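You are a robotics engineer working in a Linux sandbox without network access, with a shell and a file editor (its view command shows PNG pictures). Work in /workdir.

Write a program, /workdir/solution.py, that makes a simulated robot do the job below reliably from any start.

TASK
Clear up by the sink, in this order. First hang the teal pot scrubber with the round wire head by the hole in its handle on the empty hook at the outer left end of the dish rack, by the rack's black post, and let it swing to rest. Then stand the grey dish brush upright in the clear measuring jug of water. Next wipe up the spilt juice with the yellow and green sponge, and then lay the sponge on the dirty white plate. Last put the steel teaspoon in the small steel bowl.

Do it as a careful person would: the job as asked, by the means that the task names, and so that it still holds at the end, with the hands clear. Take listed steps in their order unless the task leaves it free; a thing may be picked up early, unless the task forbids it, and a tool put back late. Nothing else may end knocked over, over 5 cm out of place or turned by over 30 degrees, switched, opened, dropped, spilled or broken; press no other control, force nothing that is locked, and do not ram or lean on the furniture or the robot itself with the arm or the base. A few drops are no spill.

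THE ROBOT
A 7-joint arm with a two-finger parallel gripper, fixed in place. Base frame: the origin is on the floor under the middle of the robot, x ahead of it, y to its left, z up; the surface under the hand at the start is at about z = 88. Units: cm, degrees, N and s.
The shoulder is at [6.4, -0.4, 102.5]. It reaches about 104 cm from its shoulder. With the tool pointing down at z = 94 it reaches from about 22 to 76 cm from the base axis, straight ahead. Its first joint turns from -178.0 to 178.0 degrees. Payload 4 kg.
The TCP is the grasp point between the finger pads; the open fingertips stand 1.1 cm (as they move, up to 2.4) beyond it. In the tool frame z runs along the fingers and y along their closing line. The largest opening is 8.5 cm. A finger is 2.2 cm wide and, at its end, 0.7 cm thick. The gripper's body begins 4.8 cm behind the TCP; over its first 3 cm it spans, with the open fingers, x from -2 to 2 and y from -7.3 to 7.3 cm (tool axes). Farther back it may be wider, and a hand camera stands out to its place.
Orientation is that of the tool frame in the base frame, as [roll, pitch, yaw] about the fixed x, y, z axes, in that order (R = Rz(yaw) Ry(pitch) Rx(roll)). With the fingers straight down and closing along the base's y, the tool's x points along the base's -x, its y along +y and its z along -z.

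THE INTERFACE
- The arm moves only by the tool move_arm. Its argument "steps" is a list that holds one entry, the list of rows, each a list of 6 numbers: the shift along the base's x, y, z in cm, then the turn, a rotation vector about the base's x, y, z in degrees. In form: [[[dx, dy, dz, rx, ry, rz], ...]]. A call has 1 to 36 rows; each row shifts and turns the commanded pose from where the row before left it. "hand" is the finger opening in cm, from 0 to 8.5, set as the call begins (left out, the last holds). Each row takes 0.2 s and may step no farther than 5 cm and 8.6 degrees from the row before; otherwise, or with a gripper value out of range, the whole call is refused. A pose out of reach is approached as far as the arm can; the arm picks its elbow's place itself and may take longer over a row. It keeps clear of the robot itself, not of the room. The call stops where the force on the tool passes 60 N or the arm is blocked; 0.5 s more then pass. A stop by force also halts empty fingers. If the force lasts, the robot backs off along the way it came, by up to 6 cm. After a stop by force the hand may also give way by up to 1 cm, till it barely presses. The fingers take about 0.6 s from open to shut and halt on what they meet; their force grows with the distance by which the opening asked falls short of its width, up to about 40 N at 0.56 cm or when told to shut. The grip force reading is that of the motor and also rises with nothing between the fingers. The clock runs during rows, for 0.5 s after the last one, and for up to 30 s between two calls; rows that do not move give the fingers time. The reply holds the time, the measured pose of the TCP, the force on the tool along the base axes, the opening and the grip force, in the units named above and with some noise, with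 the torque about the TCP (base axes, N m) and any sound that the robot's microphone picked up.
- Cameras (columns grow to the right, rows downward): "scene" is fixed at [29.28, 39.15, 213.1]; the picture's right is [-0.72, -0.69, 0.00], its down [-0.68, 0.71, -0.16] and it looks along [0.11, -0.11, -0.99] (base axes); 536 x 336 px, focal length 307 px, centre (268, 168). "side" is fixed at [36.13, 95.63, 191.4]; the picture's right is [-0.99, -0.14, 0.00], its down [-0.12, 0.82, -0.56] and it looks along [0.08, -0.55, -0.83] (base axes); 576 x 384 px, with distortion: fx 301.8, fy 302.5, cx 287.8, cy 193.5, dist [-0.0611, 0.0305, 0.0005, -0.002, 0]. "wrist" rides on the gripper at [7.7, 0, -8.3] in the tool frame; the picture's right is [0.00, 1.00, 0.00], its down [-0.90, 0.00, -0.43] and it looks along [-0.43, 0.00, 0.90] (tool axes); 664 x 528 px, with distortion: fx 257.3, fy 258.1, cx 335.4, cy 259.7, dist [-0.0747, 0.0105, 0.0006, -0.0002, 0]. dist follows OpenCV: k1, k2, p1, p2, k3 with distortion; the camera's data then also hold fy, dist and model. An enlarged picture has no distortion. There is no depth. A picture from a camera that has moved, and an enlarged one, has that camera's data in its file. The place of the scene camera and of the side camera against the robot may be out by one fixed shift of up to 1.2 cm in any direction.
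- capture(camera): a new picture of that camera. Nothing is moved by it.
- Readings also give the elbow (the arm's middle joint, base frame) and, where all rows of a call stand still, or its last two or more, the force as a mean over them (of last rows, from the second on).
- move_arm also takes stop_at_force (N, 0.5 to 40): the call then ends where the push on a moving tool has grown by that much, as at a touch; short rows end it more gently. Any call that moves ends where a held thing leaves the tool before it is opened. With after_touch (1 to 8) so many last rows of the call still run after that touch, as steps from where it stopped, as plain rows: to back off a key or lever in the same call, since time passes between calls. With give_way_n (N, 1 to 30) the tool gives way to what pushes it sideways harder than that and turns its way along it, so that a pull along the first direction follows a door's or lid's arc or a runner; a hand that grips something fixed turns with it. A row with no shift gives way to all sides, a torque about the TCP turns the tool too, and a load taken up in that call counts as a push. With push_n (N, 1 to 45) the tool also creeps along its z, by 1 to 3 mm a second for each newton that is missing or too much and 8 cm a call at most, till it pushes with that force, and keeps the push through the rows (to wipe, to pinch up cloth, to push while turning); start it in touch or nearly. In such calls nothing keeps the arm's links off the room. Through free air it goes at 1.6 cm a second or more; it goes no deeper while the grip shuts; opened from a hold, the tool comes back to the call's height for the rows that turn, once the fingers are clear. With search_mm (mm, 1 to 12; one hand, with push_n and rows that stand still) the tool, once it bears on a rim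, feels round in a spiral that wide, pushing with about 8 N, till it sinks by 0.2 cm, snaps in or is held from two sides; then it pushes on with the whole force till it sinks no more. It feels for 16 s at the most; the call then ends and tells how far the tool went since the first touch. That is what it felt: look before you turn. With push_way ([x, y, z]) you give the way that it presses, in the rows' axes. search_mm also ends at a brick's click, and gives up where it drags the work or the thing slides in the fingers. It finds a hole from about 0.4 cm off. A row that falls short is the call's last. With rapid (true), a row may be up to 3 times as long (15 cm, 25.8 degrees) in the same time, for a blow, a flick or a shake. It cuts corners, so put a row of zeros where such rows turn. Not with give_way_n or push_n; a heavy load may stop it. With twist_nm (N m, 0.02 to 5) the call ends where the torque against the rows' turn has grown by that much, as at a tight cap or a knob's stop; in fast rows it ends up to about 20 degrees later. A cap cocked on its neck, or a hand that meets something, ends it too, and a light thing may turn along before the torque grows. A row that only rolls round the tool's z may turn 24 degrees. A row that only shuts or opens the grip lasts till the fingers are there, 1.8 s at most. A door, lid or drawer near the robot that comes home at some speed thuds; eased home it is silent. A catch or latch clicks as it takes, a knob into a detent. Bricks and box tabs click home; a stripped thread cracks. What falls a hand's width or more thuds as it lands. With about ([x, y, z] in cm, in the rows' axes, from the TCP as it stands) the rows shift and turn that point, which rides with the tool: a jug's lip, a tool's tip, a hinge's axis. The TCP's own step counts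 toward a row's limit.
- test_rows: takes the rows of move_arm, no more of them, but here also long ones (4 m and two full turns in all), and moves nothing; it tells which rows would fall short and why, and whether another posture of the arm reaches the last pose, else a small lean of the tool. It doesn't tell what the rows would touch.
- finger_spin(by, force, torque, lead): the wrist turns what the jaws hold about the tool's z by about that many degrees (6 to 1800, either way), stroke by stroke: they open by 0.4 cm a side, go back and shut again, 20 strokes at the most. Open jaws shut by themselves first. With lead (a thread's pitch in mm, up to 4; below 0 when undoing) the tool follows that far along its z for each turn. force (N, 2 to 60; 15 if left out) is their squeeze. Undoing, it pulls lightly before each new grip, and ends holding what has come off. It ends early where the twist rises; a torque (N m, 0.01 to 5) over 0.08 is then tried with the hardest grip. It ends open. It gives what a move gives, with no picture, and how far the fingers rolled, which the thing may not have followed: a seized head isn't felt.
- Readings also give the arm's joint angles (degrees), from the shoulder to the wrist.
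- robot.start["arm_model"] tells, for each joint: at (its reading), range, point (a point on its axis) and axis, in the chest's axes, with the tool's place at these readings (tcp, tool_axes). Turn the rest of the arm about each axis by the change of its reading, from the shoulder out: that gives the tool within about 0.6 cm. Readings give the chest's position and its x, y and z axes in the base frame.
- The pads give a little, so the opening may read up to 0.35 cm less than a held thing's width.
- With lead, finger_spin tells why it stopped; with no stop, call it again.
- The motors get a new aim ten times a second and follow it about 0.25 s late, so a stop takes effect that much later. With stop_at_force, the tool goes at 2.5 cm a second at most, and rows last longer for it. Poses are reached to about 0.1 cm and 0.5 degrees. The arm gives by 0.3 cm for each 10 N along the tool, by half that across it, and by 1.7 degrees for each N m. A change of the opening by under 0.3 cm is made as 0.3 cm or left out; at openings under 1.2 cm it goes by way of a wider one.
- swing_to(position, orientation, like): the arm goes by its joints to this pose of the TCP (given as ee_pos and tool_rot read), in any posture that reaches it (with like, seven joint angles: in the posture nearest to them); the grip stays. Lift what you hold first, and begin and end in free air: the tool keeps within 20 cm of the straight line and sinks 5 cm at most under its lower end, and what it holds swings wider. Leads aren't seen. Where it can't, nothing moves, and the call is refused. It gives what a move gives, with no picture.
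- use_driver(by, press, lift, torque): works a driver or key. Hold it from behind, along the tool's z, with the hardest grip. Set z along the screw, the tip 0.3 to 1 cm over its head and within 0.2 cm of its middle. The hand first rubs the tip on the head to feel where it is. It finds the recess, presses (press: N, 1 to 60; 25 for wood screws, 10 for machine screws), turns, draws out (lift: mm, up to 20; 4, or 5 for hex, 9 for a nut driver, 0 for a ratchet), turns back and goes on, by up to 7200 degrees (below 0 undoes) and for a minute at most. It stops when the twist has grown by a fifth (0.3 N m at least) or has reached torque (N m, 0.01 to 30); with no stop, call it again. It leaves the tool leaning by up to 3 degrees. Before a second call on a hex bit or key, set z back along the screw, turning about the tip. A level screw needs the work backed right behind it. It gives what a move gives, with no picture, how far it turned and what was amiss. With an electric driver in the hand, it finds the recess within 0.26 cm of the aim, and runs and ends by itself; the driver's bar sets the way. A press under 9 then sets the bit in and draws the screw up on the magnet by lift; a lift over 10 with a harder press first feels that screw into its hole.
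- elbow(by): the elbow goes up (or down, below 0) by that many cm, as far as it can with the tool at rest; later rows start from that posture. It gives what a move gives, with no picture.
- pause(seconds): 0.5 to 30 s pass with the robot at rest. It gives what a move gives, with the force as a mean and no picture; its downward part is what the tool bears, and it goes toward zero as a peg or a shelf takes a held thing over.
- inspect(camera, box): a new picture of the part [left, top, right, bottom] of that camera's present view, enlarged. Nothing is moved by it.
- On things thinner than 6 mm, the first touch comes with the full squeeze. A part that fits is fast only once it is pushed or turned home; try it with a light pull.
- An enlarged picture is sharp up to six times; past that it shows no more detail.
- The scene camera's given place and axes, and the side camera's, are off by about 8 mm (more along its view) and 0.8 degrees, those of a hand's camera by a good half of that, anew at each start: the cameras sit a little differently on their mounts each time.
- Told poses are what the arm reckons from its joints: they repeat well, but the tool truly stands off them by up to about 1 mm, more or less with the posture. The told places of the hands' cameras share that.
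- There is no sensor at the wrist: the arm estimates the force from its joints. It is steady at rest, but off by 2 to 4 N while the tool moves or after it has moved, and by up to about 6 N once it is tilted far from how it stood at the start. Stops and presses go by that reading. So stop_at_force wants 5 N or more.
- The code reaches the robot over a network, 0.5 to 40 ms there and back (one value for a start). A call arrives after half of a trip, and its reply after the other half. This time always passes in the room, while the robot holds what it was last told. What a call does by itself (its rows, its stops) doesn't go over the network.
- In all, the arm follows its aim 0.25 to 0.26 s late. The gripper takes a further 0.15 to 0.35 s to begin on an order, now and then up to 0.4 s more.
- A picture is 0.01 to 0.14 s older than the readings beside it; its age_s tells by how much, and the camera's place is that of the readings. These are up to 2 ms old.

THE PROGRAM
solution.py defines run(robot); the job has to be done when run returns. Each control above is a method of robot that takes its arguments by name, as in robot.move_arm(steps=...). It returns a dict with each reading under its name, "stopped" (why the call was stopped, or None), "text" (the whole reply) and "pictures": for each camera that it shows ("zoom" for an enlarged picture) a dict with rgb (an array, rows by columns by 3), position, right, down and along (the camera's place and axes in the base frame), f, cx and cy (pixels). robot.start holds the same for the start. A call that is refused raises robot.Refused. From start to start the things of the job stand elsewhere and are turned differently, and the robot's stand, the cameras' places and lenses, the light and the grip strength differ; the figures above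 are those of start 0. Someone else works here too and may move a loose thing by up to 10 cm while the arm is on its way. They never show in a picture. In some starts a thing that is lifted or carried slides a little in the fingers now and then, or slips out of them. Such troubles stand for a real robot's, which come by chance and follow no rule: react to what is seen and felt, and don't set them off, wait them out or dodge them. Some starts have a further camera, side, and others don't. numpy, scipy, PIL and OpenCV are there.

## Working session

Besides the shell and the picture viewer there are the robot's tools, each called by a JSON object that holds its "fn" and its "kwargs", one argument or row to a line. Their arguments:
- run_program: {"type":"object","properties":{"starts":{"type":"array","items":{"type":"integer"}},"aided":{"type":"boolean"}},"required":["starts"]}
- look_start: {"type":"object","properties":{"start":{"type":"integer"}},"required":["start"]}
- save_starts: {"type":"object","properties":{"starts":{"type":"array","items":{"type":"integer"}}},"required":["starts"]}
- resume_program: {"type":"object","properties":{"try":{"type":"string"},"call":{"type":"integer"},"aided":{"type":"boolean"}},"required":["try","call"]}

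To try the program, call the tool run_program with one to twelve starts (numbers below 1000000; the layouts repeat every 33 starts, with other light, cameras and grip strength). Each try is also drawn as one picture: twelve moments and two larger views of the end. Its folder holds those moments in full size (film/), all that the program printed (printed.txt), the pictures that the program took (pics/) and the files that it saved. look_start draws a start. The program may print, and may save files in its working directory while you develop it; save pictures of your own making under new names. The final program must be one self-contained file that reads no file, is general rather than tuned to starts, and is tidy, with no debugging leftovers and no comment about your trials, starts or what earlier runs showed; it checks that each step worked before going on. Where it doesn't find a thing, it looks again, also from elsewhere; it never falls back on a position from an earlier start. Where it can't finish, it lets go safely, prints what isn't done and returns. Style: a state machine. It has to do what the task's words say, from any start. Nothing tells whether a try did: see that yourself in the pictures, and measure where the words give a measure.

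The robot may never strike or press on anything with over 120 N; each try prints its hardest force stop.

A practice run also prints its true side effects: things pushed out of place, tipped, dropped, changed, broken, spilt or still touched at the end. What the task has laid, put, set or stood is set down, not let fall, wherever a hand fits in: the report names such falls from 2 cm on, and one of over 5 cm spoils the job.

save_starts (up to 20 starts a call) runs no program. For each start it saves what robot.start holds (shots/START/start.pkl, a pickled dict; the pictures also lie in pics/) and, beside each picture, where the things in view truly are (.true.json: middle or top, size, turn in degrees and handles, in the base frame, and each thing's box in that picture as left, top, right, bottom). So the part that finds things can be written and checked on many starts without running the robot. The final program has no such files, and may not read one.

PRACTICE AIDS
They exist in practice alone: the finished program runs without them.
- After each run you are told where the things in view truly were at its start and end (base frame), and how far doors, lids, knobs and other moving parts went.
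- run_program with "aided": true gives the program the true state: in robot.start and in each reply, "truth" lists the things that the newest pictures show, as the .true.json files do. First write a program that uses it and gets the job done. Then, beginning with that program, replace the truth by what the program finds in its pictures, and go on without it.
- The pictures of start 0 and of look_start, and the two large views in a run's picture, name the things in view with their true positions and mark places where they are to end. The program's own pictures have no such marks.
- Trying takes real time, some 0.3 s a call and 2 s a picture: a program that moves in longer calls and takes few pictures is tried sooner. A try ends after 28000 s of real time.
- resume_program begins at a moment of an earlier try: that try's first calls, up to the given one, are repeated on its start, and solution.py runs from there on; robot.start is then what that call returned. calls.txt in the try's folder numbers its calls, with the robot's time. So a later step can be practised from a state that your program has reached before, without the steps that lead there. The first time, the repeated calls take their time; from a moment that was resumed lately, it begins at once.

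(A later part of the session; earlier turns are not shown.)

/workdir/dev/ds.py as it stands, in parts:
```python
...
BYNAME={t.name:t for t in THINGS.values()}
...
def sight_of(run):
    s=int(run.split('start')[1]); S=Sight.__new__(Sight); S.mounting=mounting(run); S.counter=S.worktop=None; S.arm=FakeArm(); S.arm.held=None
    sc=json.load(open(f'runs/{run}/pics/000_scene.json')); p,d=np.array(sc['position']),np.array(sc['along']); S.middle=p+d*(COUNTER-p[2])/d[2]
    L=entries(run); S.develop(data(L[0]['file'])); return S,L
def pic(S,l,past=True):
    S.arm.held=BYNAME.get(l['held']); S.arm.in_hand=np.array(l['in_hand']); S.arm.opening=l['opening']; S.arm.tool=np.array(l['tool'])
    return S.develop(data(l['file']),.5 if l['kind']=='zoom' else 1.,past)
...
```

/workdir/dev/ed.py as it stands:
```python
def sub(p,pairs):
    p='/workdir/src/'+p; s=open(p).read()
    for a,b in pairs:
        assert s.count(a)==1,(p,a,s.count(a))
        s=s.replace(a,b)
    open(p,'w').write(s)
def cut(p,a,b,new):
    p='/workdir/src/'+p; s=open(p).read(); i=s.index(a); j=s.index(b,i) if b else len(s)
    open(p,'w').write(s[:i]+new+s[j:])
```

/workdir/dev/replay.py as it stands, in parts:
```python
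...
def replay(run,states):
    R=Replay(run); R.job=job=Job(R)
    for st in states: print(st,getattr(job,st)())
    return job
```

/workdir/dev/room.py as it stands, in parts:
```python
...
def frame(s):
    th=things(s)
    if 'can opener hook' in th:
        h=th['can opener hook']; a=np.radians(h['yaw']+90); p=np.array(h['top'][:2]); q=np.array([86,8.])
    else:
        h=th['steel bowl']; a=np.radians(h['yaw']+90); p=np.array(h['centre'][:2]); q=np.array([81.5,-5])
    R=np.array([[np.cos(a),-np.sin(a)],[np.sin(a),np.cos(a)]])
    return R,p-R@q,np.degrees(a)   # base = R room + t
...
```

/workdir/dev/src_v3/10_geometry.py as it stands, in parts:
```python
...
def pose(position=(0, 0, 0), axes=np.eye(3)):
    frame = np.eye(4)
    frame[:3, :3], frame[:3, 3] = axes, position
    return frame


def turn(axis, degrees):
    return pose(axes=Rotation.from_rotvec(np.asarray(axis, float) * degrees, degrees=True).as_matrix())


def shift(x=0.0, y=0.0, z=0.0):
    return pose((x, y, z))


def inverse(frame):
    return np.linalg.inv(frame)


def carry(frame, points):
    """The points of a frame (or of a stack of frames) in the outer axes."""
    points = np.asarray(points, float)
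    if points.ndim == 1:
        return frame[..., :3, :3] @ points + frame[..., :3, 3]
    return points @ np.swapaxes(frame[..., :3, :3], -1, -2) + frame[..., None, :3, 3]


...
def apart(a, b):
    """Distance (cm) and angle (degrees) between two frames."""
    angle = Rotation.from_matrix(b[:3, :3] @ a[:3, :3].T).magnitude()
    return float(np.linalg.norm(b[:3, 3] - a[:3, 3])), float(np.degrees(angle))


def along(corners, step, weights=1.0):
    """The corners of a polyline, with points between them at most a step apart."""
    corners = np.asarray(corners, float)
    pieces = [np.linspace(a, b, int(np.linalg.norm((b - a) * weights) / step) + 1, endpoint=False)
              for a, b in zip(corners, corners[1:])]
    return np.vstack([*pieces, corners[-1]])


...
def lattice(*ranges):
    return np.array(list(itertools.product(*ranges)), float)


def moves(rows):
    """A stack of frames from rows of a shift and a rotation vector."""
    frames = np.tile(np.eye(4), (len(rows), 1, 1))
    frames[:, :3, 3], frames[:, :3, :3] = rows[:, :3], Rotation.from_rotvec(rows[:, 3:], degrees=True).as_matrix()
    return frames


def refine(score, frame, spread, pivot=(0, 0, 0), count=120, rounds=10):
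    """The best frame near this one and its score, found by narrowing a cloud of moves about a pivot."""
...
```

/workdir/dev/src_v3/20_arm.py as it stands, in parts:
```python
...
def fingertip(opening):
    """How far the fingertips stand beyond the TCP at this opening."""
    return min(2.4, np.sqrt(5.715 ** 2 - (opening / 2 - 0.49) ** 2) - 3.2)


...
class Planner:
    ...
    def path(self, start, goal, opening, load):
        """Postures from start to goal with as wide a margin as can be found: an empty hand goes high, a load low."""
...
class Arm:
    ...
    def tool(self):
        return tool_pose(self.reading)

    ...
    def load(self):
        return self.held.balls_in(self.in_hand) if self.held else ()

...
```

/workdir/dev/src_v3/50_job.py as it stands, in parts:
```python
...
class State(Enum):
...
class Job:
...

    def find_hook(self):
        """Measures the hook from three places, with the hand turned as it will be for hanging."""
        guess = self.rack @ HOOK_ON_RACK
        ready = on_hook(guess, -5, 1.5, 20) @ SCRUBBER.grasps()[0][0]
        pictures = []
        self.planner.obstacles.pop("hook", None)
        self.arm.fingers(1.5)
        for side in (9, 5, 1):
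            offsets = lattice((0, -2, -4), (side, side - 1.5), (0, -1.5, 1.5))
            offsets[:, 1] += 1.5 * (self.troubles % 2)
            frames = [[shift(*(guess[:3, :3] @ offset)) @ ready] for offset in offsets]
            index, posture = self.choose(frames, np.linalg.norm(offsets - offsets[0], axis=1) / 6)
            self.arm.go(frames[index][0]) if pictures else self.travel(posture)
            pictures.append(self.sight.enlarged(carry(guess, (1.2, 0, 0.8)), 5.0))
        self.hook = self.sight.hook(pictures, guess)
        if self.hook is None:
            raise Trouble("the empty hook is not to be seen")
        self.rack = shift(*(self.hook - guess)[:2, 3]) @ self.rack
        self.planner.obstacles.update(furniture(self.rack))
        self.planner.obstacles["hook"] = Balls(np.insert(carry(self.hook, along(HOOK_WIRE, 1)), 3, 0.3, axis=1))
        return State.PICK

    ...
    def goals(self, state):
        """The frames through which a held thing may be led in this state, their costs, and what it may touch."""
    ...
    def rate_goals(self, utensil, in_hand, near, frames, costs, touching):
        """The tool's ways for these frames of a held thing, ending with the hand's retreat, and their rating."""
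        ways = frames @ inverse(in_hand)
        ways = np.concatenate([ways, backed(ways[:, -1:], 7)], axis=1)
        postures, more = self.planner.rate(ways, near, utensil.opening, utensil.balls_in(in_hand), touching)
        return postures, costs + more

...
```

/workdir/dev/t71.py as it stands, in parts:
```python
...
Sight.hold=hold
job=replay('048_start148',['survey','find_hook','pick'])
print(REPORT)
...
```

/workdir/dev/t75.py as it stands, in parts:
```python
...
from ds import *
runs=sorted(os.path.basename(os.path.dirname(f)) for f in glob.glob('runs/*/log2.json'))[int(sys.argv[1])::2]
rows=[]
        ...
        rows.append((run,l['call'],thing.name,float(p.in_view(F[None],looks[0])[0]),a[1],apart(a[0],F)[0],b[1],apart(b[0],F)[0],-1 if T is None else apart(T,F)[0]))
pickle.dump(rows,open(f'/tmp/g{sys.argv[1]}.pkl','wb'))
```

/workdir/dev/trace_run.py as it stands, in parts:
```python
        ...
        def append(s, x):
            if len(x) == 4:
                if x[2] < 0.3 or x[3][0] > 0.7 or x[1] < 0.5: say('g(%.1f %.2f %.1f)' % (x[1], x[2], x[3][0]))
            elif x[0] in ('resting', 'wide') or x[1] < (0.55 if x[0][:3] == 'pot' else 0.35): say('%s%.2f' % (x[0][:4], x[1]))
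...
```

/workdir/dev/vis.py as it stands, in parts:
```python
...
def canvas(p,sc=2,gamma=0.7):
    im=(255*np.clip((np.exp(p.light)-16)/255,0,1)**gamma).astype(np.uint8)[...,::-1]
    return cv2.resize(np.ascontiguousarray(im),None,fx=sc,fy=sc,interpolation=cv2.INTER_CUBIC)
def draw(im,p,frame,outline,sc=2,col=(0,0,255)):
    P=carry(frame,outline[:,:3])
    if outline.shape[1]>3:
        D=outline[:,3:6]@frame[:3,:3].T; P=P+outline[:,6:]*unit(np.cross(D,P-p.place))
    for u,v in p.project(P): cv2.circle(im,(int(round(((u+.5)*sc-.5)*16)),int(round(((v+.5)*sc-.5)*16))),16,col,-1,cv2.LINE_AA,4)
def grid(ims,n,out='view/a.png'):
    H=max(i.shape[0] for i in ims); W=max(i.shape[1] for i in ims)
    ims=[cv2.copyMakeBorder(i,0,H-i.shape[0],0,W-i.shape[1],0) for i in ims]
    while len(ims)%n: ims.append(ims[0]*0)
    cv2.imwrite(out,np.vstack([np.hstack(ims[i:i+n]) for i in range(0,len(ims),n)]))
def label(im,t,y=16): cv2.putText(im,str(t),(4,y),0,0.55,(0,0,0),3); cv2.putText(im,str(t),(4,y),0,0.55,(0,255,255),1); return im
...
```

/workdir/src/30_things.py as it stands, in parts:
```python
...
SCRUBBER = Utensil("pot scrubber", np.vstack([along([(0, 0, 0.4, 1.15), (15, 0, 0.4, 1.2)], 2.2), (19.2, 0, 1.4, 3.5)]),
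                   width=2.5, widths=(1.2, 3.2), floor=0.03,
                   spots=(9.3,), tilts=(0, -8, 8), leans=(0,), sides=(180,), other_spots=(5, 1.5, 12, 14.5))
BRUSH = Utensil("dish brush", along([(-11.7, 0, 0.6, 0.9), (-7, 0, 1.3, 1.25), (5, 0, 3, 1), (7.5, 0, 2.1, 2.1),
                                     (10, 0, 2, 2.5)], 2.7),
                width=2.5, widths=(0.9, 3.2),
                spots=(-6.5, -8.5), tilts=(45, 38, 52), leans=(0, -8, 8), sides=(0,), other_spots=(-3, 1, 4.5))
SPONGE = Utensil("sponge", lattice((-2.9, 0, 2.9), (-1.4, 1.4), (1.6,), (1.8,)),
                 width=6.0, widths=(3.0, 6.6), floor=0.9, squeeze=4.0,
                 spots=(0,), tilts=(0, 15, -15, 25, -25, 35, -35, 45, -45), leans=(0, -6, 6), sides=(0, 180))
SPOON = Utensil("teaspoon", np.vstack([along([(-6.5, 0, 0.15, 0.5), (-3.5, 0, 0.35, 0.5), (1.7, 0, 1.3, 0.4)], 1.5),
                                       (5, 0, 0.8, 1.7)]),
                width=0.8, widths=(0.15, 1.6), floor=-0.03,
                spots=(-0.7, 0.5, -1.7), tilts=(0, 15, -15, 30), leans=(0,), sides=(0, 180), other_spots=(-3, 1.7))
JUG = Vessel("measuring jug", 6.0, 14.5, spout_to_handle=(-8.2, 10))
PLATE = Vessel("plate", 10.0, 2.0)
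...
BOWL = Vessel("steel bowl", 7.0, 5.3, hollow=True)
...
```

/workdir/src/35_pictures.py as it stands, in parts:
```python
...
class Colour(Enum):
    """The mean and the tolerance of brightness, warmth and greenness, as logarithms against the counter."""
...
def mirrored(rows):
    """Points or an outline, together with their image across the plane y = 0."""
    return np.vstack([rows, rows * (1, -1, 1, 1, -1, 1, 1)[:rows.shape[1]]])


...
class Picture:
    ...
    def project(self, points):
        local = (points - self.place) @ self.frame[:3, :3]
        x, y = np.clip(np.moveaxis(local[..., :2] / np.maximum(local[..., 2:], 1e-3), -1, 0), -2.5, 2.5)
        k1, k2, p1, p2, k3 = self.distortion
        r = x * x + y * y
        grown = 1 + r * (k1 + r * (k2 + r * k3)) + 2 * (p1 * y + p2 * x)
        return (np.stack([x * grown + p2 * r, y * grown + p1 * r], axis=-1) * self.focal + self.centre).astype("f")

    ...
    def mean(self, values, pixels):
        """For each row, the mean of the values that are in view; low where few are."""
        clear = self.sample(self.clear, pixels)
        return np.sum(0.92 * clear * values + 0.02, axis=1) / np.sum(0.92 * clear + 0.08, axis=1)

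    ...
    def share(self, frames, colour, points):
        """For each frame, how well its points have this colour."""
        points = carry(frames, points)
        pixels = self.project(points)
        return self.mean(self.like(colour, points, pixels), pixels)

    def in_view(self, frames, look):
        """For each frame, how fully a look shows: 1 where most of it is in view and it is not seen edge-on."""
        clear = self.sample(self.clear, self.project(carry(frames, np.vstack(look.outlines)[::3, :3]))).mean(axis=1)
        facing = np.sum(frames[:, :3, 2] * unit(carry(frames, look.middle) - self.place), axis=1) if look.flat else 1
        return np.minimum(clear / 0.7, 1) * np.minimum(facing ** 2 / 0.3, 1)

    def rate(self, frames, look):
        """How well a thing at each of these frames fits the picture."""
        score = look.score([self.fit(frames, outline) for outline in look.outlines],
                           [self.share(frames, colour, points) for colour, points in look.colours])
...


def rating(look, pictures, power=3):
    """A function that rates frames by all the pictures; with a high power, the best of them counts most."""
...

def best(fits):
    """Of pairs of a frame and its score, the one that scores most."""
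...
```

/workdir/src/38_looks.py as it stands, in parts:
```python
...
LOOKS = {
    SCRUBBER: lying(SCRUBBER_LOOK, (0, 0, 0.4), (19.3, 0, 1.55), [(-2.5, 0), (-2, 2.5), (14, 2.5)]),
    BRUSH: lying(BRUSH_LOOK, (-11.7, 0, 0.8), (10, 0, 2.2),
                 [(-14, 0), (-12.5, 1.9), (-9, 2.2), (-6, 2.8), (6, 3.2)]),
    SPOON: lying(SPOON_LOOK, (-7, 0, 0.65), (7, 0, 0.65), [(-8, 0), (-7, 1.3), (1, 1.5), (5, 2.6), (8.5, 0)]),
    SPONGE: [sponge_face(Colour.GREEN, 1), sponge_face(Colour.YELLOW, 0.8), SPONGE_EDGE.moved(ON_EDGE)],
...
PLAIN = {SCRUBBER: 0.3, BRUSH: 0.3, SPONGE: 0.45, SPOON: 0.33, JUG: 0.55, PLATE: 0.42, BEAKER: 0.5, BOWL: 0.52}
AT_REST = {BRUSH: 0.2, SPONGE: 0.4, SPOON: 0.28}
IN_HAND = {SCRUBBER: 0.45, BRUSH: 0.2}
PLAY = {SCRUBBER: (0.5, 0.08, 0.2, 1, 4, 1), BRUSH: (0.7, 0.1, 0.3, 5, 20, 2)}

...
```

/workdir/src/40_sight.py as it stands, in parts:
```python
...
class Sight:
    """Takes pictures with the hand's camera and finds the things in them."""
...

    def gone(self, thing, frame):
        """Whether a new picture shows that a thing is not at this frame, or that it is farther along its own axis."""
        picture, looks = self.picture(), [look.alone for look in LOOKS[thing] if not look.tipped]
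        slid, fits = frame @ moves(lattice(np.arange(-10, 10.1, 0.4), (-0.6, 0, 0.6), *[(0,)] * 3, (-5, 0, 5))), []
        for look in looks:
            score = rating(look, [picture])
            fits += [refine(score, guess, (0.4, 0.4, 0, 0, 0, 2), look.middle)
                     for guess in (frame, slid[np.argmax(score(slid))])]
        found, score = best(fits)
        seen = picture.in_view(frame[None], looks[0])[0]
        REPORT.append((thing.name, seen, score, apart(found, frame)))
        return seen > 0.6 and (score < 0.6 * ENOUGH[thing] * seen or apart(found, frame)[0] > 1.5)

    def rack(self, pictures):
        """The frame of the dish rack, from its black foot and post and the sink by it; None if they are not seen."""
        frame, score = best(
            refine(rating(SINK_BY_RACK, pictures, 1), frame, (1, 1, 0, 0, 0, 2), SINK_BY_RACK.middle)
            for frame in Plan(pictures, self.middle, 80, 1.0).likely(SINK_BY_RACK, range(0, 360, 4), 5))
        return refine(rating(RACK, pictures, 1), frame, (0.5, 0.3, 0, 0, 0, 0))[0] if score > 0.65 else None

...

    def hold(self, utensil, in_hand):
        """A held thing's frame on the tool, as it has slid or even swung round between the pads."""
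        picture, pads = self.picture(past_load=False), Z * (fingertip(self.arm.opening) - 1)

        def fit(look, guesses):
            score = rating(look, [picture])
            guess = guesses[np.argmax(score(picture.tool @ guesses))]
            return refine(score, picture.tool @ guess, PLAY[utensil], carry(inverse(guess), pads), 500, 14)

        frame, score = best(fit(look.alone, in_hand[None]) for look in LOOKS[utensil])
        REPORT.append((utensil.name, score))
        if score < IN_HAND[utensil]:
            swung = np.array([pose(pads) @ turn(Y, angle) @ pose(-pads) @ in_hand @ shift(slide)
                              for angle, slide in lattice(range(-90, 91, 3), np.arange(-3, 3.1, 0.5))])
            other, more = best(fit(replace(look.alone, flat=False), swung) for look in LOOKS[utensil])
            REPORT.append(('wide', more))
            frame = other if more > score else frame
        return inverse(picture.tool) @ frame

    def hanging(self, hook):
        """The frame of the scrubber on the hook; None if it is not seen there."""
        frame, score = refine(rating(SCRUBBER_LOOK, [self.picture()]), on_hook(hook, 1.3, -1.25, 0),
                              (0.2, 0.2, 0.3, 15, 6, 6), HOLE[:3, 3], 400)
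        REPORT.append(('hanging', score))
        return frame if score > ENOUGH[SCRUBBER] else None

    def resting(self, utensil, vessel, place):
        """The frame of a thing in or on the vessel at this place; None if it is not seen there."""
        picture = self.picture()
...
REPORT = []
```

```bash
cd /workdir/dev; python - <<'EOF'
from ed import sub,cut
cut('40_sight.py','    def gone(self','    def rack(self','''    def gone(self, thing, frame):
        """Whether a new picture shows that a thing is not at this frame, or that it is farther along its own axis."""
        picture, looks = self.picture(), [look.alone for look in LOOKS[thing] if not look.tipped]
        slid, fits = frame @ moves(lattice(np.arange(-10, 10.1, 0.4), (-0.6, 0, 0.6), *[(0,)] * 3, (-5, 0, 5))), []
        for look in looks:
            score = rating(look, [picture])
            for guess, odds in ((frame, 1), (slid[np.argmax(score(slid))], 0.8)):
                found, fit = refine(score, guess, (0.4, 0.4, 0, 0, 0, 2), look.middle)
                fits.append((found, odds * fit))
        (found, score), seen = best(fits), picture.in_view(frame[None], looks[0])[0]
        REPORT.append((thing.name, seen, score, apart(found, frame)))
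        return seen > 0.6 and (score < STILL_THERE[thing] * seen or apart(found, frame)[0] > 1.5)

''')
sub('38_looks.py',[("AT_REST = ","STILL_THERE = {SCRUBBER: 0.35, BRUSH: 0.2, SPONGE: 0.24, SPOON: 0.12, JUG: 0.25, PLATE: 0.21, BOWL: 0.21}\nAT_REST = ")])
EOF
cat > t76.py <<'EOF'
# hold: narrow against wide
from ds import *
runs=sorted(os.path.basename(os.path.dirname(f)) for f in glob.glob('runs/*/log2.json')); runs=[r for r in runs if r[:3]>='034'][int(sys.argv[1])::2]
rows=[]
for run in runs:
    try: S,L=sight_of(run)
    except Exception as e: continue
    for i,l in enumerate(L):
        if 'hold' not in l['stack'][:3] and 'held' not in l['stack'][:3]: continue
        u=BYNAME[l['held']]; h=np.array(l['in_hand']); p=pic(S,l,False); pads=Z*(fingertip(l['opening'])-1)
        def fit(look,guesses):
            score=rating(look,[p]); guess=guesses[np.argmax(score(p.tool@guesses))]
            return refine(score,p.tool@guess,PLAY[u],carry(inverse(guess),pads),500,14)
        a=best(fit(k.alone,h[None]) for k in LOOKS[u])
        if a[1]>IN_HAND[u]+.15 and i%4: continue
        t=time.time()
        sw=np.array([pose(pads)@turn(Y,an)@pose(-pads)@h for an in range(-105,106,3)])[:,None]@moves(lattice(carry(inverse(h),pads)[0]-np.arange(u.balls[0,0],u.balls[-2,0],.5),*[(0,)]*5))
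        sw=sw.reshape(-1,4,4)
        b=best(fit(replace(k.alone,flat=False),sw) for k in LOOKS[u])
        rows.append((run,l['call'],u.name,a[1],*apart(inverse(a[0]),inverse(p.tool@h)),b[1],*apart(inverse(inverse(p.tool)@a[0]),inverse(inverse(p.tool)@b[0])),time.time()-t))
pickle.dump(rows,open(f'/tmp/g{sys.argv[1]}.pkl','wb'))
EOF
export OMP_NUM_THREADS=1 OPENBLAS_NUM_THREADS=1; timeout 560 python t76.py 0 & timeout 560 python t76.py 1; wait; python - <<'EOF'
import pickle,numpy as np
R=pickle.load(open('/tmp/g0.pkl','rb'))+pickle.load(open('/tmp/g1.pkl','rb'))
for name in sorted({r[2] for r in R}):
    A=[r for r in R if r[2]==name]
    print(name,len(A),'narrow pct',np.percentile([r[3] for r in A],[0,2,10,50]).round(2),'time',np.mean([r[-1] for r in A]))
    for r in sorted(A):
        if r[3]<(.5 if name[0]=='p' else .25) or (r[6]>r[3] and (r[7]>2 or r[8]>25)): print('   ',r[0],r[1],'narrow %.2f wide %.2f diff %.1f %.0f'%(r[3],r[6],r[7],r[8]))
EOF
```

```text
dish brush 65 narrow pct [0.17 0.17 0.19 0.4 ] time 0.30208271466768705
    034_start107 81 narrow 0.37 wide 0.49 diff 3.5 9
    045_start126 224 narrow 0.23 wide 0.23 diff 0.1 1
    045_start126 226 narrow 0.21 wide 0.21 diff 0.0 1
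    045_start126 228 narrow 0.21 wide 0.21 diff 0.0 0
    045_start126 230 narrow 0.21 wide 0.21 diff 0.4 1
    045_start126 232 narrow 0.19 wide 0.20 diff 0.0 2
    045_start126 239 narrow 0.22 wide 0.22 diff 0.1 0
    045_start126 243 narrow 0.25 wide 0.25 diff 0.0 1
    045_start126 247 narrow 0.21 wide 0.21 diff 0.0 1
    045_start126 249 narrow 0.21 wide 0.20 diff 0.3 1
    045_start126 252 narrow 0.19 wide 0.19 diff 0.1 2
    045_start126 254 narrow 0.17 wide 0.17 diff 0.0 0
    045_start126 256 narrow 0.19 wide 0.19 diff 0.0 0
    045_start126 258 narrow 0.18 wide 0.17 diff 0.0 1
    045_start126 260 narrow 0.19 wide 0.19 diff 0.0 0
    045_start126 262 narrow 0.17 wide 0.17 diff 0.1 2
    045_start126 266 narrow 0.20 wide 0.20 diff 0.3 1
    045_start126 268 narrow 0.20 wide 0.20 diff 1.1 3
    045_start126 270 narrow 0.25 wide 0.25 diff 0.1 0
    045_start126 274 narrow 0.24 wide 0.24 diff 0.0 0
    045_start126 335 narrow 0.34 wide 0.40 diff 1.3 76
    045_start126 339 narrow 0.21 wide 0.21 diff 0.0 0
    045_start126 341 narrow 0.19 wide 0.19 diff 0.0 1
    045_start126 343 narrow 0.20 wide 0.20 diff 0.0 0
    047_start142 119 narrow 0.38 wide 0.54 diff 3.9 97
    047_start142 130 narrow 0.36 wide 0.41 diff 4.7 5
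    047_start142 139 narrow 0.40 wide 0.42 diff 3.3 23
pot scrubber 53 narrow pct [0.07 0.31 0.63 0.78] time 0.2517638071528021
    036_start113 41 narrow 0.53 wide 0.63 diff 4.4 20
    045_start126 55 narrow 0.07 wide 0.41 diff 9.7 57
    045_start126 95 narrow 0.30 wide 0.31 diff 0.4 4
    045_start126 97 narrow 0.46 wide 0.46 diff 0.0 0
    047_start142 57 narrow 0.68 wide 0.70 diff 9.7 57
```

```bash
cd /workdir/dev; cat > t77.py <<'EOF'
from ds import *
ims=[]
for run,call in [('036_start113',41),('045_start126',55),('047_start142',57),('047_start142',119),('034_start107',81),('045_start126',335)]:
    S,L=sight_of(run); l=[l for l in L if l['call']==call][0]
    u=BYNAME[l['held']]; h=np.array(l['in_hand']); p=pic(S,l,False); pads=Z*(fingertip(l['opening'])-1)
    def fit(look,guesses):
        score=rating(look,[p]); guess=guesses[np.argmax(score(p.tool@guesses))]
        return (*refine(score,p.tool@guess,PLAY[u],carry(inverse(guess),pads),500,14),look)
    a=best(fit(k.alone,h[None]) for k in LOOKS[u])
    sw=np.array([pose(pads)@turn(Y,an)@pose(-pads)@h for an in range(-105,106,3)])[:,None]@moves(lattice(carry(inverse(h),pads)[0]-np.arange(u.balls[0,0],u.balls[-2,0],.5),*[(0,)]*5))
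    b=best(fit(replace(k.alone,flat=False),sw.reshape(-1,4,4)) for k in LOOKS[u])
    im=canvas(p,1,1)
    for (F,s,k),col in((a,(0,0,255)),(b,(255,0,0))):
        [draw(im,p,F,o,1,col) for o in k.outlines]
        H=inverse(p.tool)@F; t=l['truth'].get(u.name)
        print(run,call,round(s,2),'pads in thing',carry(inverse(H),pads),'x axis',H[:3,0],'truth err',t and np.linalg.norm(carry(F,(10.65,0,1.4) if u is SCRUBBER else (0,0,2))-t['centre']).round(1))
    ims.append(label(im[:,130:540].copy(),f'{run} {call}'))
grid(ims,3)
EOF
export OMP_NUM_THREADS=1 OPENBLAS_NUM_THREADS=1; python t77.py
```

```text
036_start113 41 0.53 pads in thing [10.76  0.47  0.77] x axis [-0.95 -0.04 -0.32] truth err 5.5
036_start113 41 0.63 pads in thing [14.67  0.29  2.23] x axis [-0.83 -0.03 -0.56] truth err 3.3
045_start126 55 0.07 pads in thing [ 9.17  0.02 -0.23] x axis [-0.99 -0.13 -0.02] truth err 3.9
045_start126 55 0.41 pads in thing [ 0.72 -0.33  1.04] x axis [-0.56  0.02  0.83] truth err 7.0
047_start142 57 0.68 pads in thing [9.19 0.09 0.89] x axis [-1.    0.01  0.1 ] truth err 0.3
047_start142 57 0.7 pads in thing [ 0.59 -0.17  1.3 ] x axis [-0.46 -0.02  0.89] truth err 9.6
047_start142 119 0.38 pads in thing [-8.13 -0.19  2.37] x axis [0.59 0.06 0.8 ] truth err 2.1
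047_start142 119 0.54 pads in thing [-10.49   0.37   0.58] x axis [ 0.35 -0.14  0.93] truth err 5.4
034_start107 81 0.37 pads in thing [-4.49  0.63  3.34] x axis [0.64 0.04 0.76] truth err 5.3
034_start107 81 0.49 pads in thing [-1.48 -0.03  1.76] x axis [ 0.72 -0.01  0.7 ] truth err 2.0
045_start126 335 0.34 pads in thing [-6.67 -0.07  1.59] x axis [0.79 0.01 0.61] truth err 0.3
045_start126 335 0.4 pads in thing [-6.04 -0.17  1.96] x axis [-0.39  0.    0.92] truth err 8.1
```

View /workdir/view/a.png

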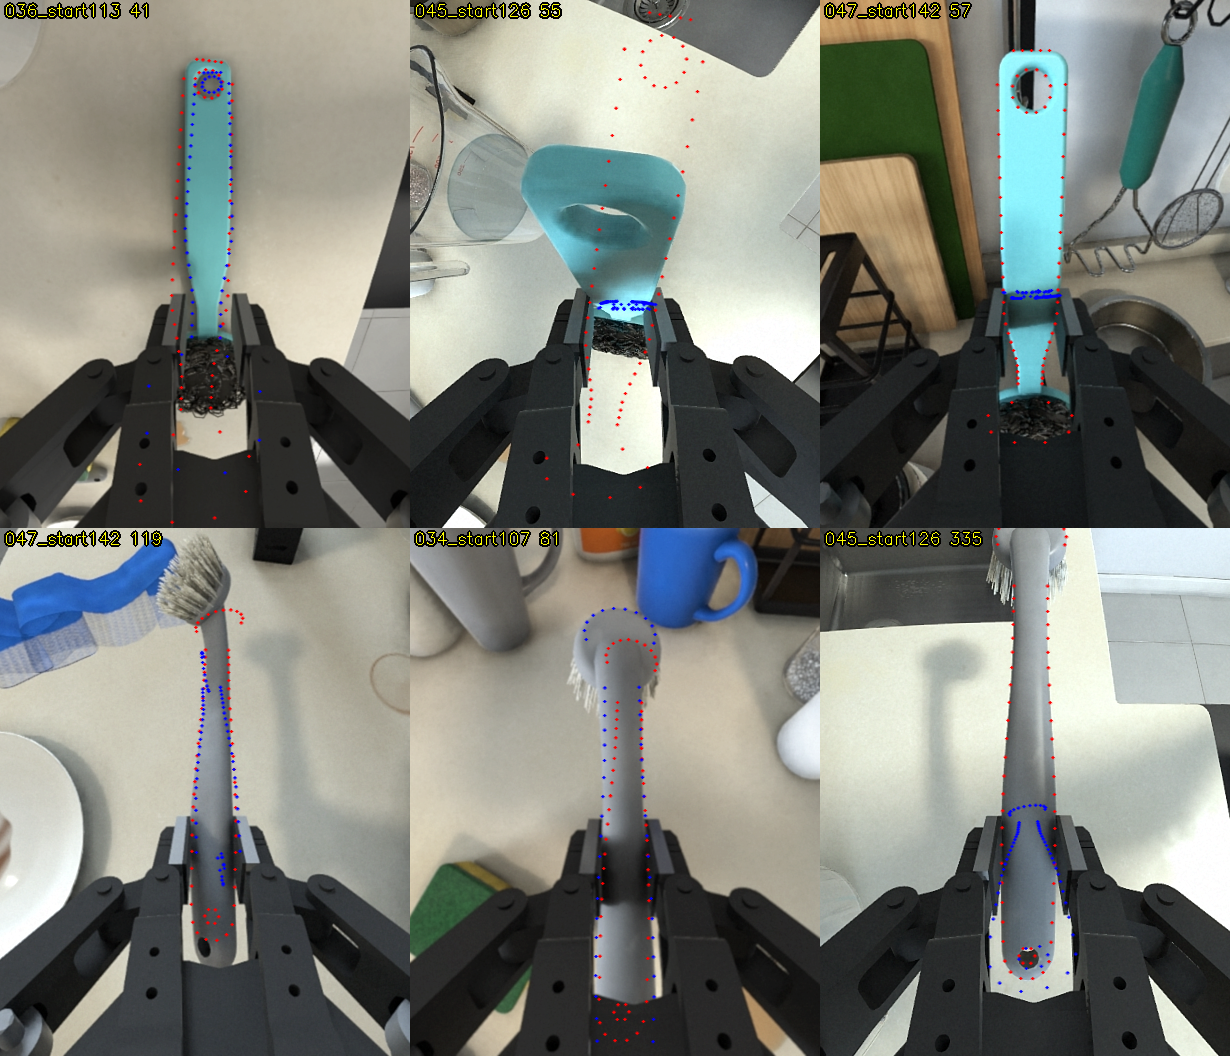

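```bash
cd /workdir/dev; cat > t78.py <<'EOF'
# hold: narrow against wide with a halo, against the truth
from ds import *
runs=sorted(os.path.basename(os.path.dirname(f)) for f in glob.glob('runs/*/log2.json')); runs=[r for r in runs if r[:3]>='034'][int(sys.argv[1])::2]
HALO={SCRUBBER:(Colour.TEAL,[lattice((-2,-3,-4),(-.6,.6),(.4,)),lattice(range(0,13,2),(-1.9,1.9),(.4,))]),
      BRUSH:(Colour.GREY,[lattice((13.5,15,17),(-.6,.6),(3,)),lattice((-13.5,-15),(-.5,.5),(.5,)),mirrored(along([(-10,1.8,.9),(-4,1.8,1.75),(6,1.6,3)],2))])}
rows=[]
for run in runs:
    try: S,L=sight_of(run)
    except Exception as e: continue
    for i,l in enumerate(L):
        if 'hold' not in l['stack'][:3] and 'held' not in l['stack'][:3]: continue
        u=BYNAME[l['held']]; h=np.array(l['in_hand']); p=pic(S,l,False); pads=Z*(fingertip(l['opening'])-1); t=l['truth'].get(u.name)
        halo=lambda F: np.prod([1-.8*p.share(F,HALO[u][0],P) for P in HALO[u][1]],axis=0)
        def fit(score,guesses):
            guess=guesses[np.argmax(score(p.tool@guesses))]
            return refine(score,p.tool@guess,PLAY[u],carry(inverse(guess),pads),500,14)
        a=best(fit(rating(k.alone,[p]),h[None]) for k in LOOKS[u]); ah=halo(a[0][None])[0]
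        e=lambda F: -1 if t is None else np.linalg.norm(carry(F,(10.65,0,1.4) if u is SCRUBBER else (0,0,2))-t['centre'])
        if a[1]>IN_HAND[u]+.15 and i%3 and e(a[0])<1.5 and (run,l['call']) not in (('047_start142',57),): continue
        sw=np.array([pose(pads)@turn(Y,an)@pose(-pads)@h for an in range(-105,106,3)])[:,None]@moves(lattice(carry(inverse(h),pads)[0]-np.arange(u.balls[0,0],u.balls[-2,0],.5),*[(0,)]*5))
        b=best(fit(lambda F,k=replace(k.alone,flat=False): p.rate(F,k)*halo(F),sw.reshape(-1,4,4)) for k in LOOKS[u])
        rows.append((run,l['call'],u.name,a[1],a[1]*ah,e(a[0]),b[1],e(b[0]),*apart(inverse(inverse(p.tool)@a[0]),inverse(inverse(p.tool)@b[0]))))
pickle.dump(rows,open(f'/tmp/g{sys.argv[1]}.pkl','wb'))
EOF
cat > t79.py <<'EOF'
import pickle,numpy as np
R=pickle.load(open('/tmp/g0.pkl','rb'))+pickle.load(open('/tmp/g1.pkl','rb'))
for name in sorted({r[2] for r in R}):
    A=[r for r in R if r[2]==name]
    print(name,len(A),'narrow*halo pct where right',np.percentile([r[4] for r in A if r[5]<1.5],[0,2,10,50]).round(2))
    for r in sorted(A):
        if r[5]>1.5 or r[7]>1.5: print('   ',r[0],r[1],'narrow %.2f %.2f err %.1f | wide %.2f err %.1f | diff %.1f %.0f'%r[3:])
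EOF
export OMP_NUM_THREADS=1 OPENBLAS_NUM_THREADS=1; timeout 560 python t78.py 0 & timeout 560 python t78.py 1; wait; python t79.py
```

```text
dish brush 98 narrow*halo pct where right [0.09 0.1  0.12 0.25]
    034_start105 118 narrow 0.43 0.29 err 1.0 | wide 0.28 err 5.7 | diff 5.2 24
    034_start107 81 narrow 0.37 0.18 err 5.3 | wide 0.32 err 2.0 | diff 3.5 9
    034_start107 89 narrow 0.34 0.15 err 3.0 | wide 0.17 err 2.0 | diff 1.7 10
    034_start107 92 narrow 0.32 0.15 err 2.2 | wide 0.19 err 1.3 | diff 2.2 55
    034_start107 95 narrow 0.35 0.18 err 2.1 | wide 0.20 err 3.8 | diff 1.8 8
    036_start117 151 narrow 0.49 0.26 err 3.5 | wide 0.26 err 1.5 | diff 3.6 10
    036_start120 90 narrow 0.39 0.26 err 1.1 | wide 0.31 err 7.5 | diff 6.7 32
    036_start123 100 narrow 0.48 0.22 err 1.7 | wide 0.25 err 1.5 | diff 0.3 7
    036_start123 102 narrow 0.49 0.23 err 1.7 | wide 0.24 err 1.7 | diff 0.1 1
    038_start126 97 narrow 0.39 0.22 err 2.0 | wide 0.21 err 0.9 | diff 0.9 6
    045_start126 221 narrow 0.44 0.27 err 1.6 | wide 0.27 err 1.7 | diff 0.2 1
    045_start126 254 narrow 0.17 0.10 err 0.7 | wide 0.11 err 2.6 | diff 3.0 11
    045_start126 258 narrow 0.18 0.10 err 0.5 | wide 0.11 err 2.7 | diff 3.1 6
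    045_start126 262 narrow 0.17 0.10 err 1.2 | wide 0.11 err 5.1 | diff 6.1 12
    045_start126 268 narrow 0.20 0.12 err 1.6 | wide 0.14 err 0.7 | diff 1.1 2
    045_start126 270 narrow 0.25 0.14 err 1.6 | wide 0.15 err 1.3 | diff 0.9 6
    045_start126 274 narrow 0.24 0.17 err 1.5 | wide 0.17 err 1.5 | diff 0.0 3
    045_start126 276 narrow 0.48 0.29 err 1.7 | wide 0.33 err 1.4 | diff 0.8 4
    045_start126 316 narrow 0.46 0.28 err 1.5 | wide 0.28 err 1.5 | diff 0.0 0
    045_start126 318 narrow 0.40 0.24 err 1.7 | wide 0.25 err 1.7 | diff 0.2 1
    045_start126 335 narrow 0.34 0.21 err 0.3 | wide 0.23 err 6.2 | diff 4.5 68
    047_start137 123 narrow 0.64 0.30 err 1.8 | wide 0.33 err 0.3 | diff 1.2 7
    047_start137 132 narrow 0.58 0.32 err 1.6 | wide 0.31 err 0.6 | diff 0.8 3
    047_start138 106 narrow 0.65 0.44 err 1.6 | wide 0.45 err 1.6 | diff 0.0 2
    047_start141 113 narrow 0.56 0.30 err 0.4 | wide 0.30 err 1.5 | diff 1.1 2
    047_start142 119 narrow 0.38 0.18 err 2.1 | wide 0.22 err 9.4 | diff 12.3 62
    047_start142 121 narrow 0.40 0.18 err 2.1 | wide 0.24 err 1.5 | diff 2.0 12
    047_start142 124 narrow 0.46 0.28 err 3.0 | wide 0.29 err 1.7 | diff 1.8 9
    047_start142 128 narrow 0.40 0.21 err 2.8 | wide 0.24 err 2.5 | diff 0.6 5
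    047_start142 130 narrow 0.36 0.10 err 4.4 | wide 0.24 err 6.8 | diff 8.5 47
    047_start142 132 narrow 0.38 0.18 err 2.5 | wide 0.20 err 6.1 | diff 7.2 23
    047_start142 135 narrow 0.43 0.23 err 2.5 | wide 0.24 err 2.7 | diff 0.4 1
    047_start142 137 narrow 0.44 0.19 err 2.4 | wide 0.20 err 2.2 | diff 1.2 2
    047_start142 139 narrow 0.40 0.14 err 2.6 | wide 0.25 err 2.8 | diff 3.3 22
    047_start142 141 narrow 0.40 0.13 err 2.8 | wide 0.17 err 2.7 | diff 1.2 5
    047_start146 111 narrow 0.56 0.17 err 0.4 | wide 0.22 err 1.8 | diff 1.3 4
pot scrubber 67 narrow*halo pct where right [0.28 0.46 0.53 0.64]
    036_start113 41 narrow 0.53 0.48 err 5.5 | wide 0.57 err 3.3 | diff 3.3 15
    045_start126 55 narrow 0.07 0.05 err 3.9 | wide 0.24 err 4.5 | diff 7.1 58
    045_start126 93 narrow 0.50 0.46 err 1.2 | wide 0.49 err 1.8 | diff 0.3 4
    045_start126 95 narrow 0.30 0.28 err 1.2 | wide 0.28 err 1.9 | diff 0.4 4
    045_start126 97 narrow 0.46 0.42 err 1.9 | wide 0.43 err 1.9 | diff 0.0 1
    045_start126 100 narrow 0.72 0.67 err 1.7 | wide 0.67 err 1.7 | diff 0.1 2
    045_start126 149 narrow 0.77 0.70 err 1.8 | wide 0.63 err 1.4 | diff 0.5 8
    045_start126 151 narrow 0.60 0.46 err 2.0 | wide 0.46 err 2.0 | diff 0.0 0
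    045_start126 154 narrow 0.62 0.48 err 1.9 | wide 0.47 err 1.9 | diff 0.0 0
    045_start126 156 narrow 0.63 0.48 err 1.9 | wide 0.48 err 1.9 | diff 0.0 0
    045_start126 158 narrow 0.70 0.63 err 1.9 | wide 0.63 err 1.9 | diff 0.0 1
    045_start126 160 narrow 0.65 0.60 err 2.0 | wide 0.60 err 2.0 | diff 0.0 1
    045_start126 162 narrow 0.69 0.63 err 1.9 | wide 0.63 err 1.9 | diff 0.0 1
    045_start126 165 narrow 0.66 0.57 err 1.9 | wide 0.57 err 1.9 | diff 0.0 0
    045_start126 167 narrow 0.67 0.55 err 1.9 | wide 0.55 err 1.9 | diff 0.0 2
    045_start126 169 narrow 0.62 0.55 err 1.9 | wide 0.55 err 1.9 | diff 0.0 0
    045_start126 171 narrow 0.65 0.59 err 1.9 | wide 0.59 err 1.9 | diff 0.0 1
```

```bash
cd /workdir/dev; python - <<'EOF'
from ed import sub,cut
cut('40_sight.py','    def hold(self','    def hanging(self','''    def hold(self, utensil, in_hand):
        """A held thing's frame on the tool, as it has slid or even swung round between the pads."""
        picture, pads = self.picture(past_load=False), Z * (fingertip(self.arm.opening) - 1)
        looks, (colour, margins) = [look.alone for look in LOOKS[utensil]], MARGINS[utensil]

        def fit(score, guesses):
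            guess = guesses[np.argmax(score(picture.tool @ guesses))]
            return refine(score, picture.tool @ guess, PLAY[utensil], carry(inverse(guess), pads), 500, 14)

        def bounded(frames):
            """For each frame, how well the thing's colour ends where the thing does."""
            return np.prod([1 - 0.8 * picture.share(frames, colour, points) for points in margins], axis=0)

        def any_way(look):
            return lambda frames: picture.rate(frames, replace(look, flat=False)) * bounded(frames)

        frame, score = best(fit(rating(look, [picture]), in_hand[None]) for look in looks)
        REPORT.append((utensil.name, score))
        if score < IN_HAND[utensil]:
            slides = carry(inverse(in_hand), pads)[0] - np.arange(*utensil.balls[[0, -2], 0], 0.5)
            swung = np.array([pose(pads) @ turn(Y, angle) @ pose(-pads) @ in_hand for angle in range(-105, 106, 3)])
            guesses = np.vstack([swung @ shift(slide) for slide in slides])
            other, more = best(fit(any_way(look), guesses) for look in looks)
            REPORT.append(('wide', more))
            frame = other if more > 1.5 * score * bounded(frame[None])[0] else frame
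        return inverse(picture.tool) @ frame

''')
sub('38_looks.py',[("PLAY = {","""MARGINS = {SCRUBBER: (Colour.TEAL, [lattice((-2, -3, -4), (-0.6, 0.6), (0.4,)),
                                    lattice(range(0, 13, 2), (-1.9, 1.9), (0.4,))]),
           BRUSH: (Colour.GREY, [lattice((13.5, 15, 17), (-0.6, 0.6), (3,)), lattice((-13.5, -15), (-0.5, 0.5), (0.5,)),
                                 mirrored(along([(-10, 1.8, 0.9), (6, 1.6, 3)], 2))])}
PLAY = {""")])
EOF
cat > t80.py <<'EOF'
from replay import *
ims=[]
def show(p,u,H,t):
    im=canvas(p,1,1); [draw(im,p,p.tool@H,o,1,(0,0,255)) for o in LOOKS[u][0].outlines]; ims.append(label(im[:,130:540].copy(),t))
    print(t,carry(inverse(H),Z*1.4),H[:3,0],REPORT[-2:])
for run,call in [('045_start126',55),('045_start126',95),('045_start126',262)]:
    S,L=sight_of(run); l=[l for l in L if l['call']==call][0]
    u=BYNAME[l['held']]; p=pic(S,l,False); S.picture=lambda **k:p
    show(p,u,S.hold(u,np.array(l['in_hand'])),f'{run} {call}')
pics=[]; old=Sight.hold
def hold(s,u,h):
    o=s.picture
    def picture(**k): p=o(**k); pics.append(p); return p
    s.picture=picture
    return old(s,u,h)
Sight.hold=hold; og=Sight.gone
Sight.gone=lambda s,*a: print('gone',og(s,*a),REPORT[-1])
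job=replay('048_start148',['survey','find_hook','pick'])
show(pics[0],SCRUBBER,job.arm.in_hand,'148')
print(job.rate_goals(SCRUBBER,job.arm.in_hand,job.arm.posture,*job.goals(State.HANG))[1])
grid(ims,4)
EOF
export OMP_NUM_THREADS=1 OPENBLAS_NUM_THREADS=1; python t80.py | grep -v png
```

```text
045_start126 55 [ 3.25 -0.11  1.1 ] [-0.56  0.05  0.83] [('pot scrubber', 0.07148973643779756), ('wide', 0.24098089198141182)]
045_start126 95 [4.93 0.19 1.52] [-0.99  0.01 -0.1 ] [('pot scrubber', 0.3024815320968628), ('wide', 0.28223912688470915)]
045_start126 262 [-4.87 -0.08  1.8 ] [ 0.81 -0.01  0.58] [('dish brush', 0.16674031317234042), ('wide', 0.11110514180596631)]
survey State.FIND_HOOK
find_hook State.PICK
gone True ('pot scrubber', np.float64(1.0), 0.6550203800201416, (5.276103322650752, 1.937761178955823))
pick State.HANG
148 [4.15 0.02 1.11] [-1.   -0.   -0.03] [('pot scrubber', 0.1426166146993637), ('wide', 0.6233849974382677)]
[inf inf inf inf inf inf inf inf inf]
```

View /workdir/view/a.png

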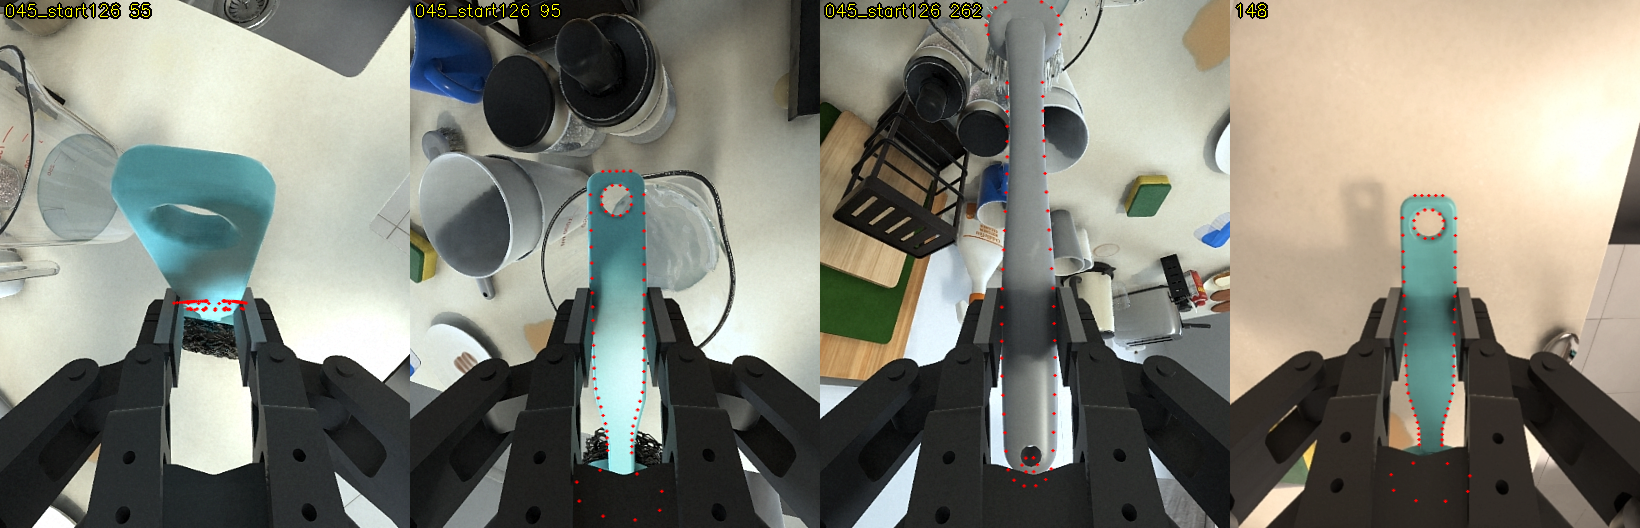

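```bash
cd /workdir/dev; python - <<'EOF'
from ed import sub,cut
sub('40_sight.py',[('''            """For each frame, how well the thing's colour ends where the thing does."""
            return np.prod([1 - 0.8 * picture.share(frames, colour, points) for points in margins], axis=0)
''','''            """For each frame, how well the thing's colour ends where the thing does; low if it is seen end-on."""
            length = np.ptp(picture.project(carry(frames, utensil.balls[:, :3]))[..., 1], axis=1) / picture.focal[1]
            return np.minimum(length / 0.5, 1) * np.prod(
                [1 - 0.8 * picture.share(frames, colour, points) for points in margins], axis=0)
''')])
EOF
export OMP_NUM_THREADS=1 OPENBLAS_NUM_THREADS=1; python t80.py | grep -v png
```

```text
045_start126 55 [8.17 0.13 1.  ] [-0.7   0.03  0.71] [('pot scrubber', 0.07148973643779756), ('wide', 0.23371928719009497)]
045_start126 95 [4.93 0.19 1.52] [-0.99  0.01 -0.1 ] [('pot scrubber', 0.3024815320968628), ('wide', 0.28223912688470915)]
045_start126 262 [-4.87 -0.08  1.8 ] [ 0.81 -0.01  0.58] [('dish brush', 0.16674031317234042), ('wide', 0.11110514180596631)]
survey State.FIND_HOOK
find_hook State.PICK
gone True ('pot scrubber', np.float64(1.0), 0.6550203800201416, (5.276103322650752, 1.937761178955823))
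pick State.HANG
148 [4.15 0.02 1.11] [-1.   -0.   -0.03] [('pot scrubber', 0.1426166146993637), ('wide', 0.6233849974382677)]
[inf inf inf inf inf inf inf inf inf]
```

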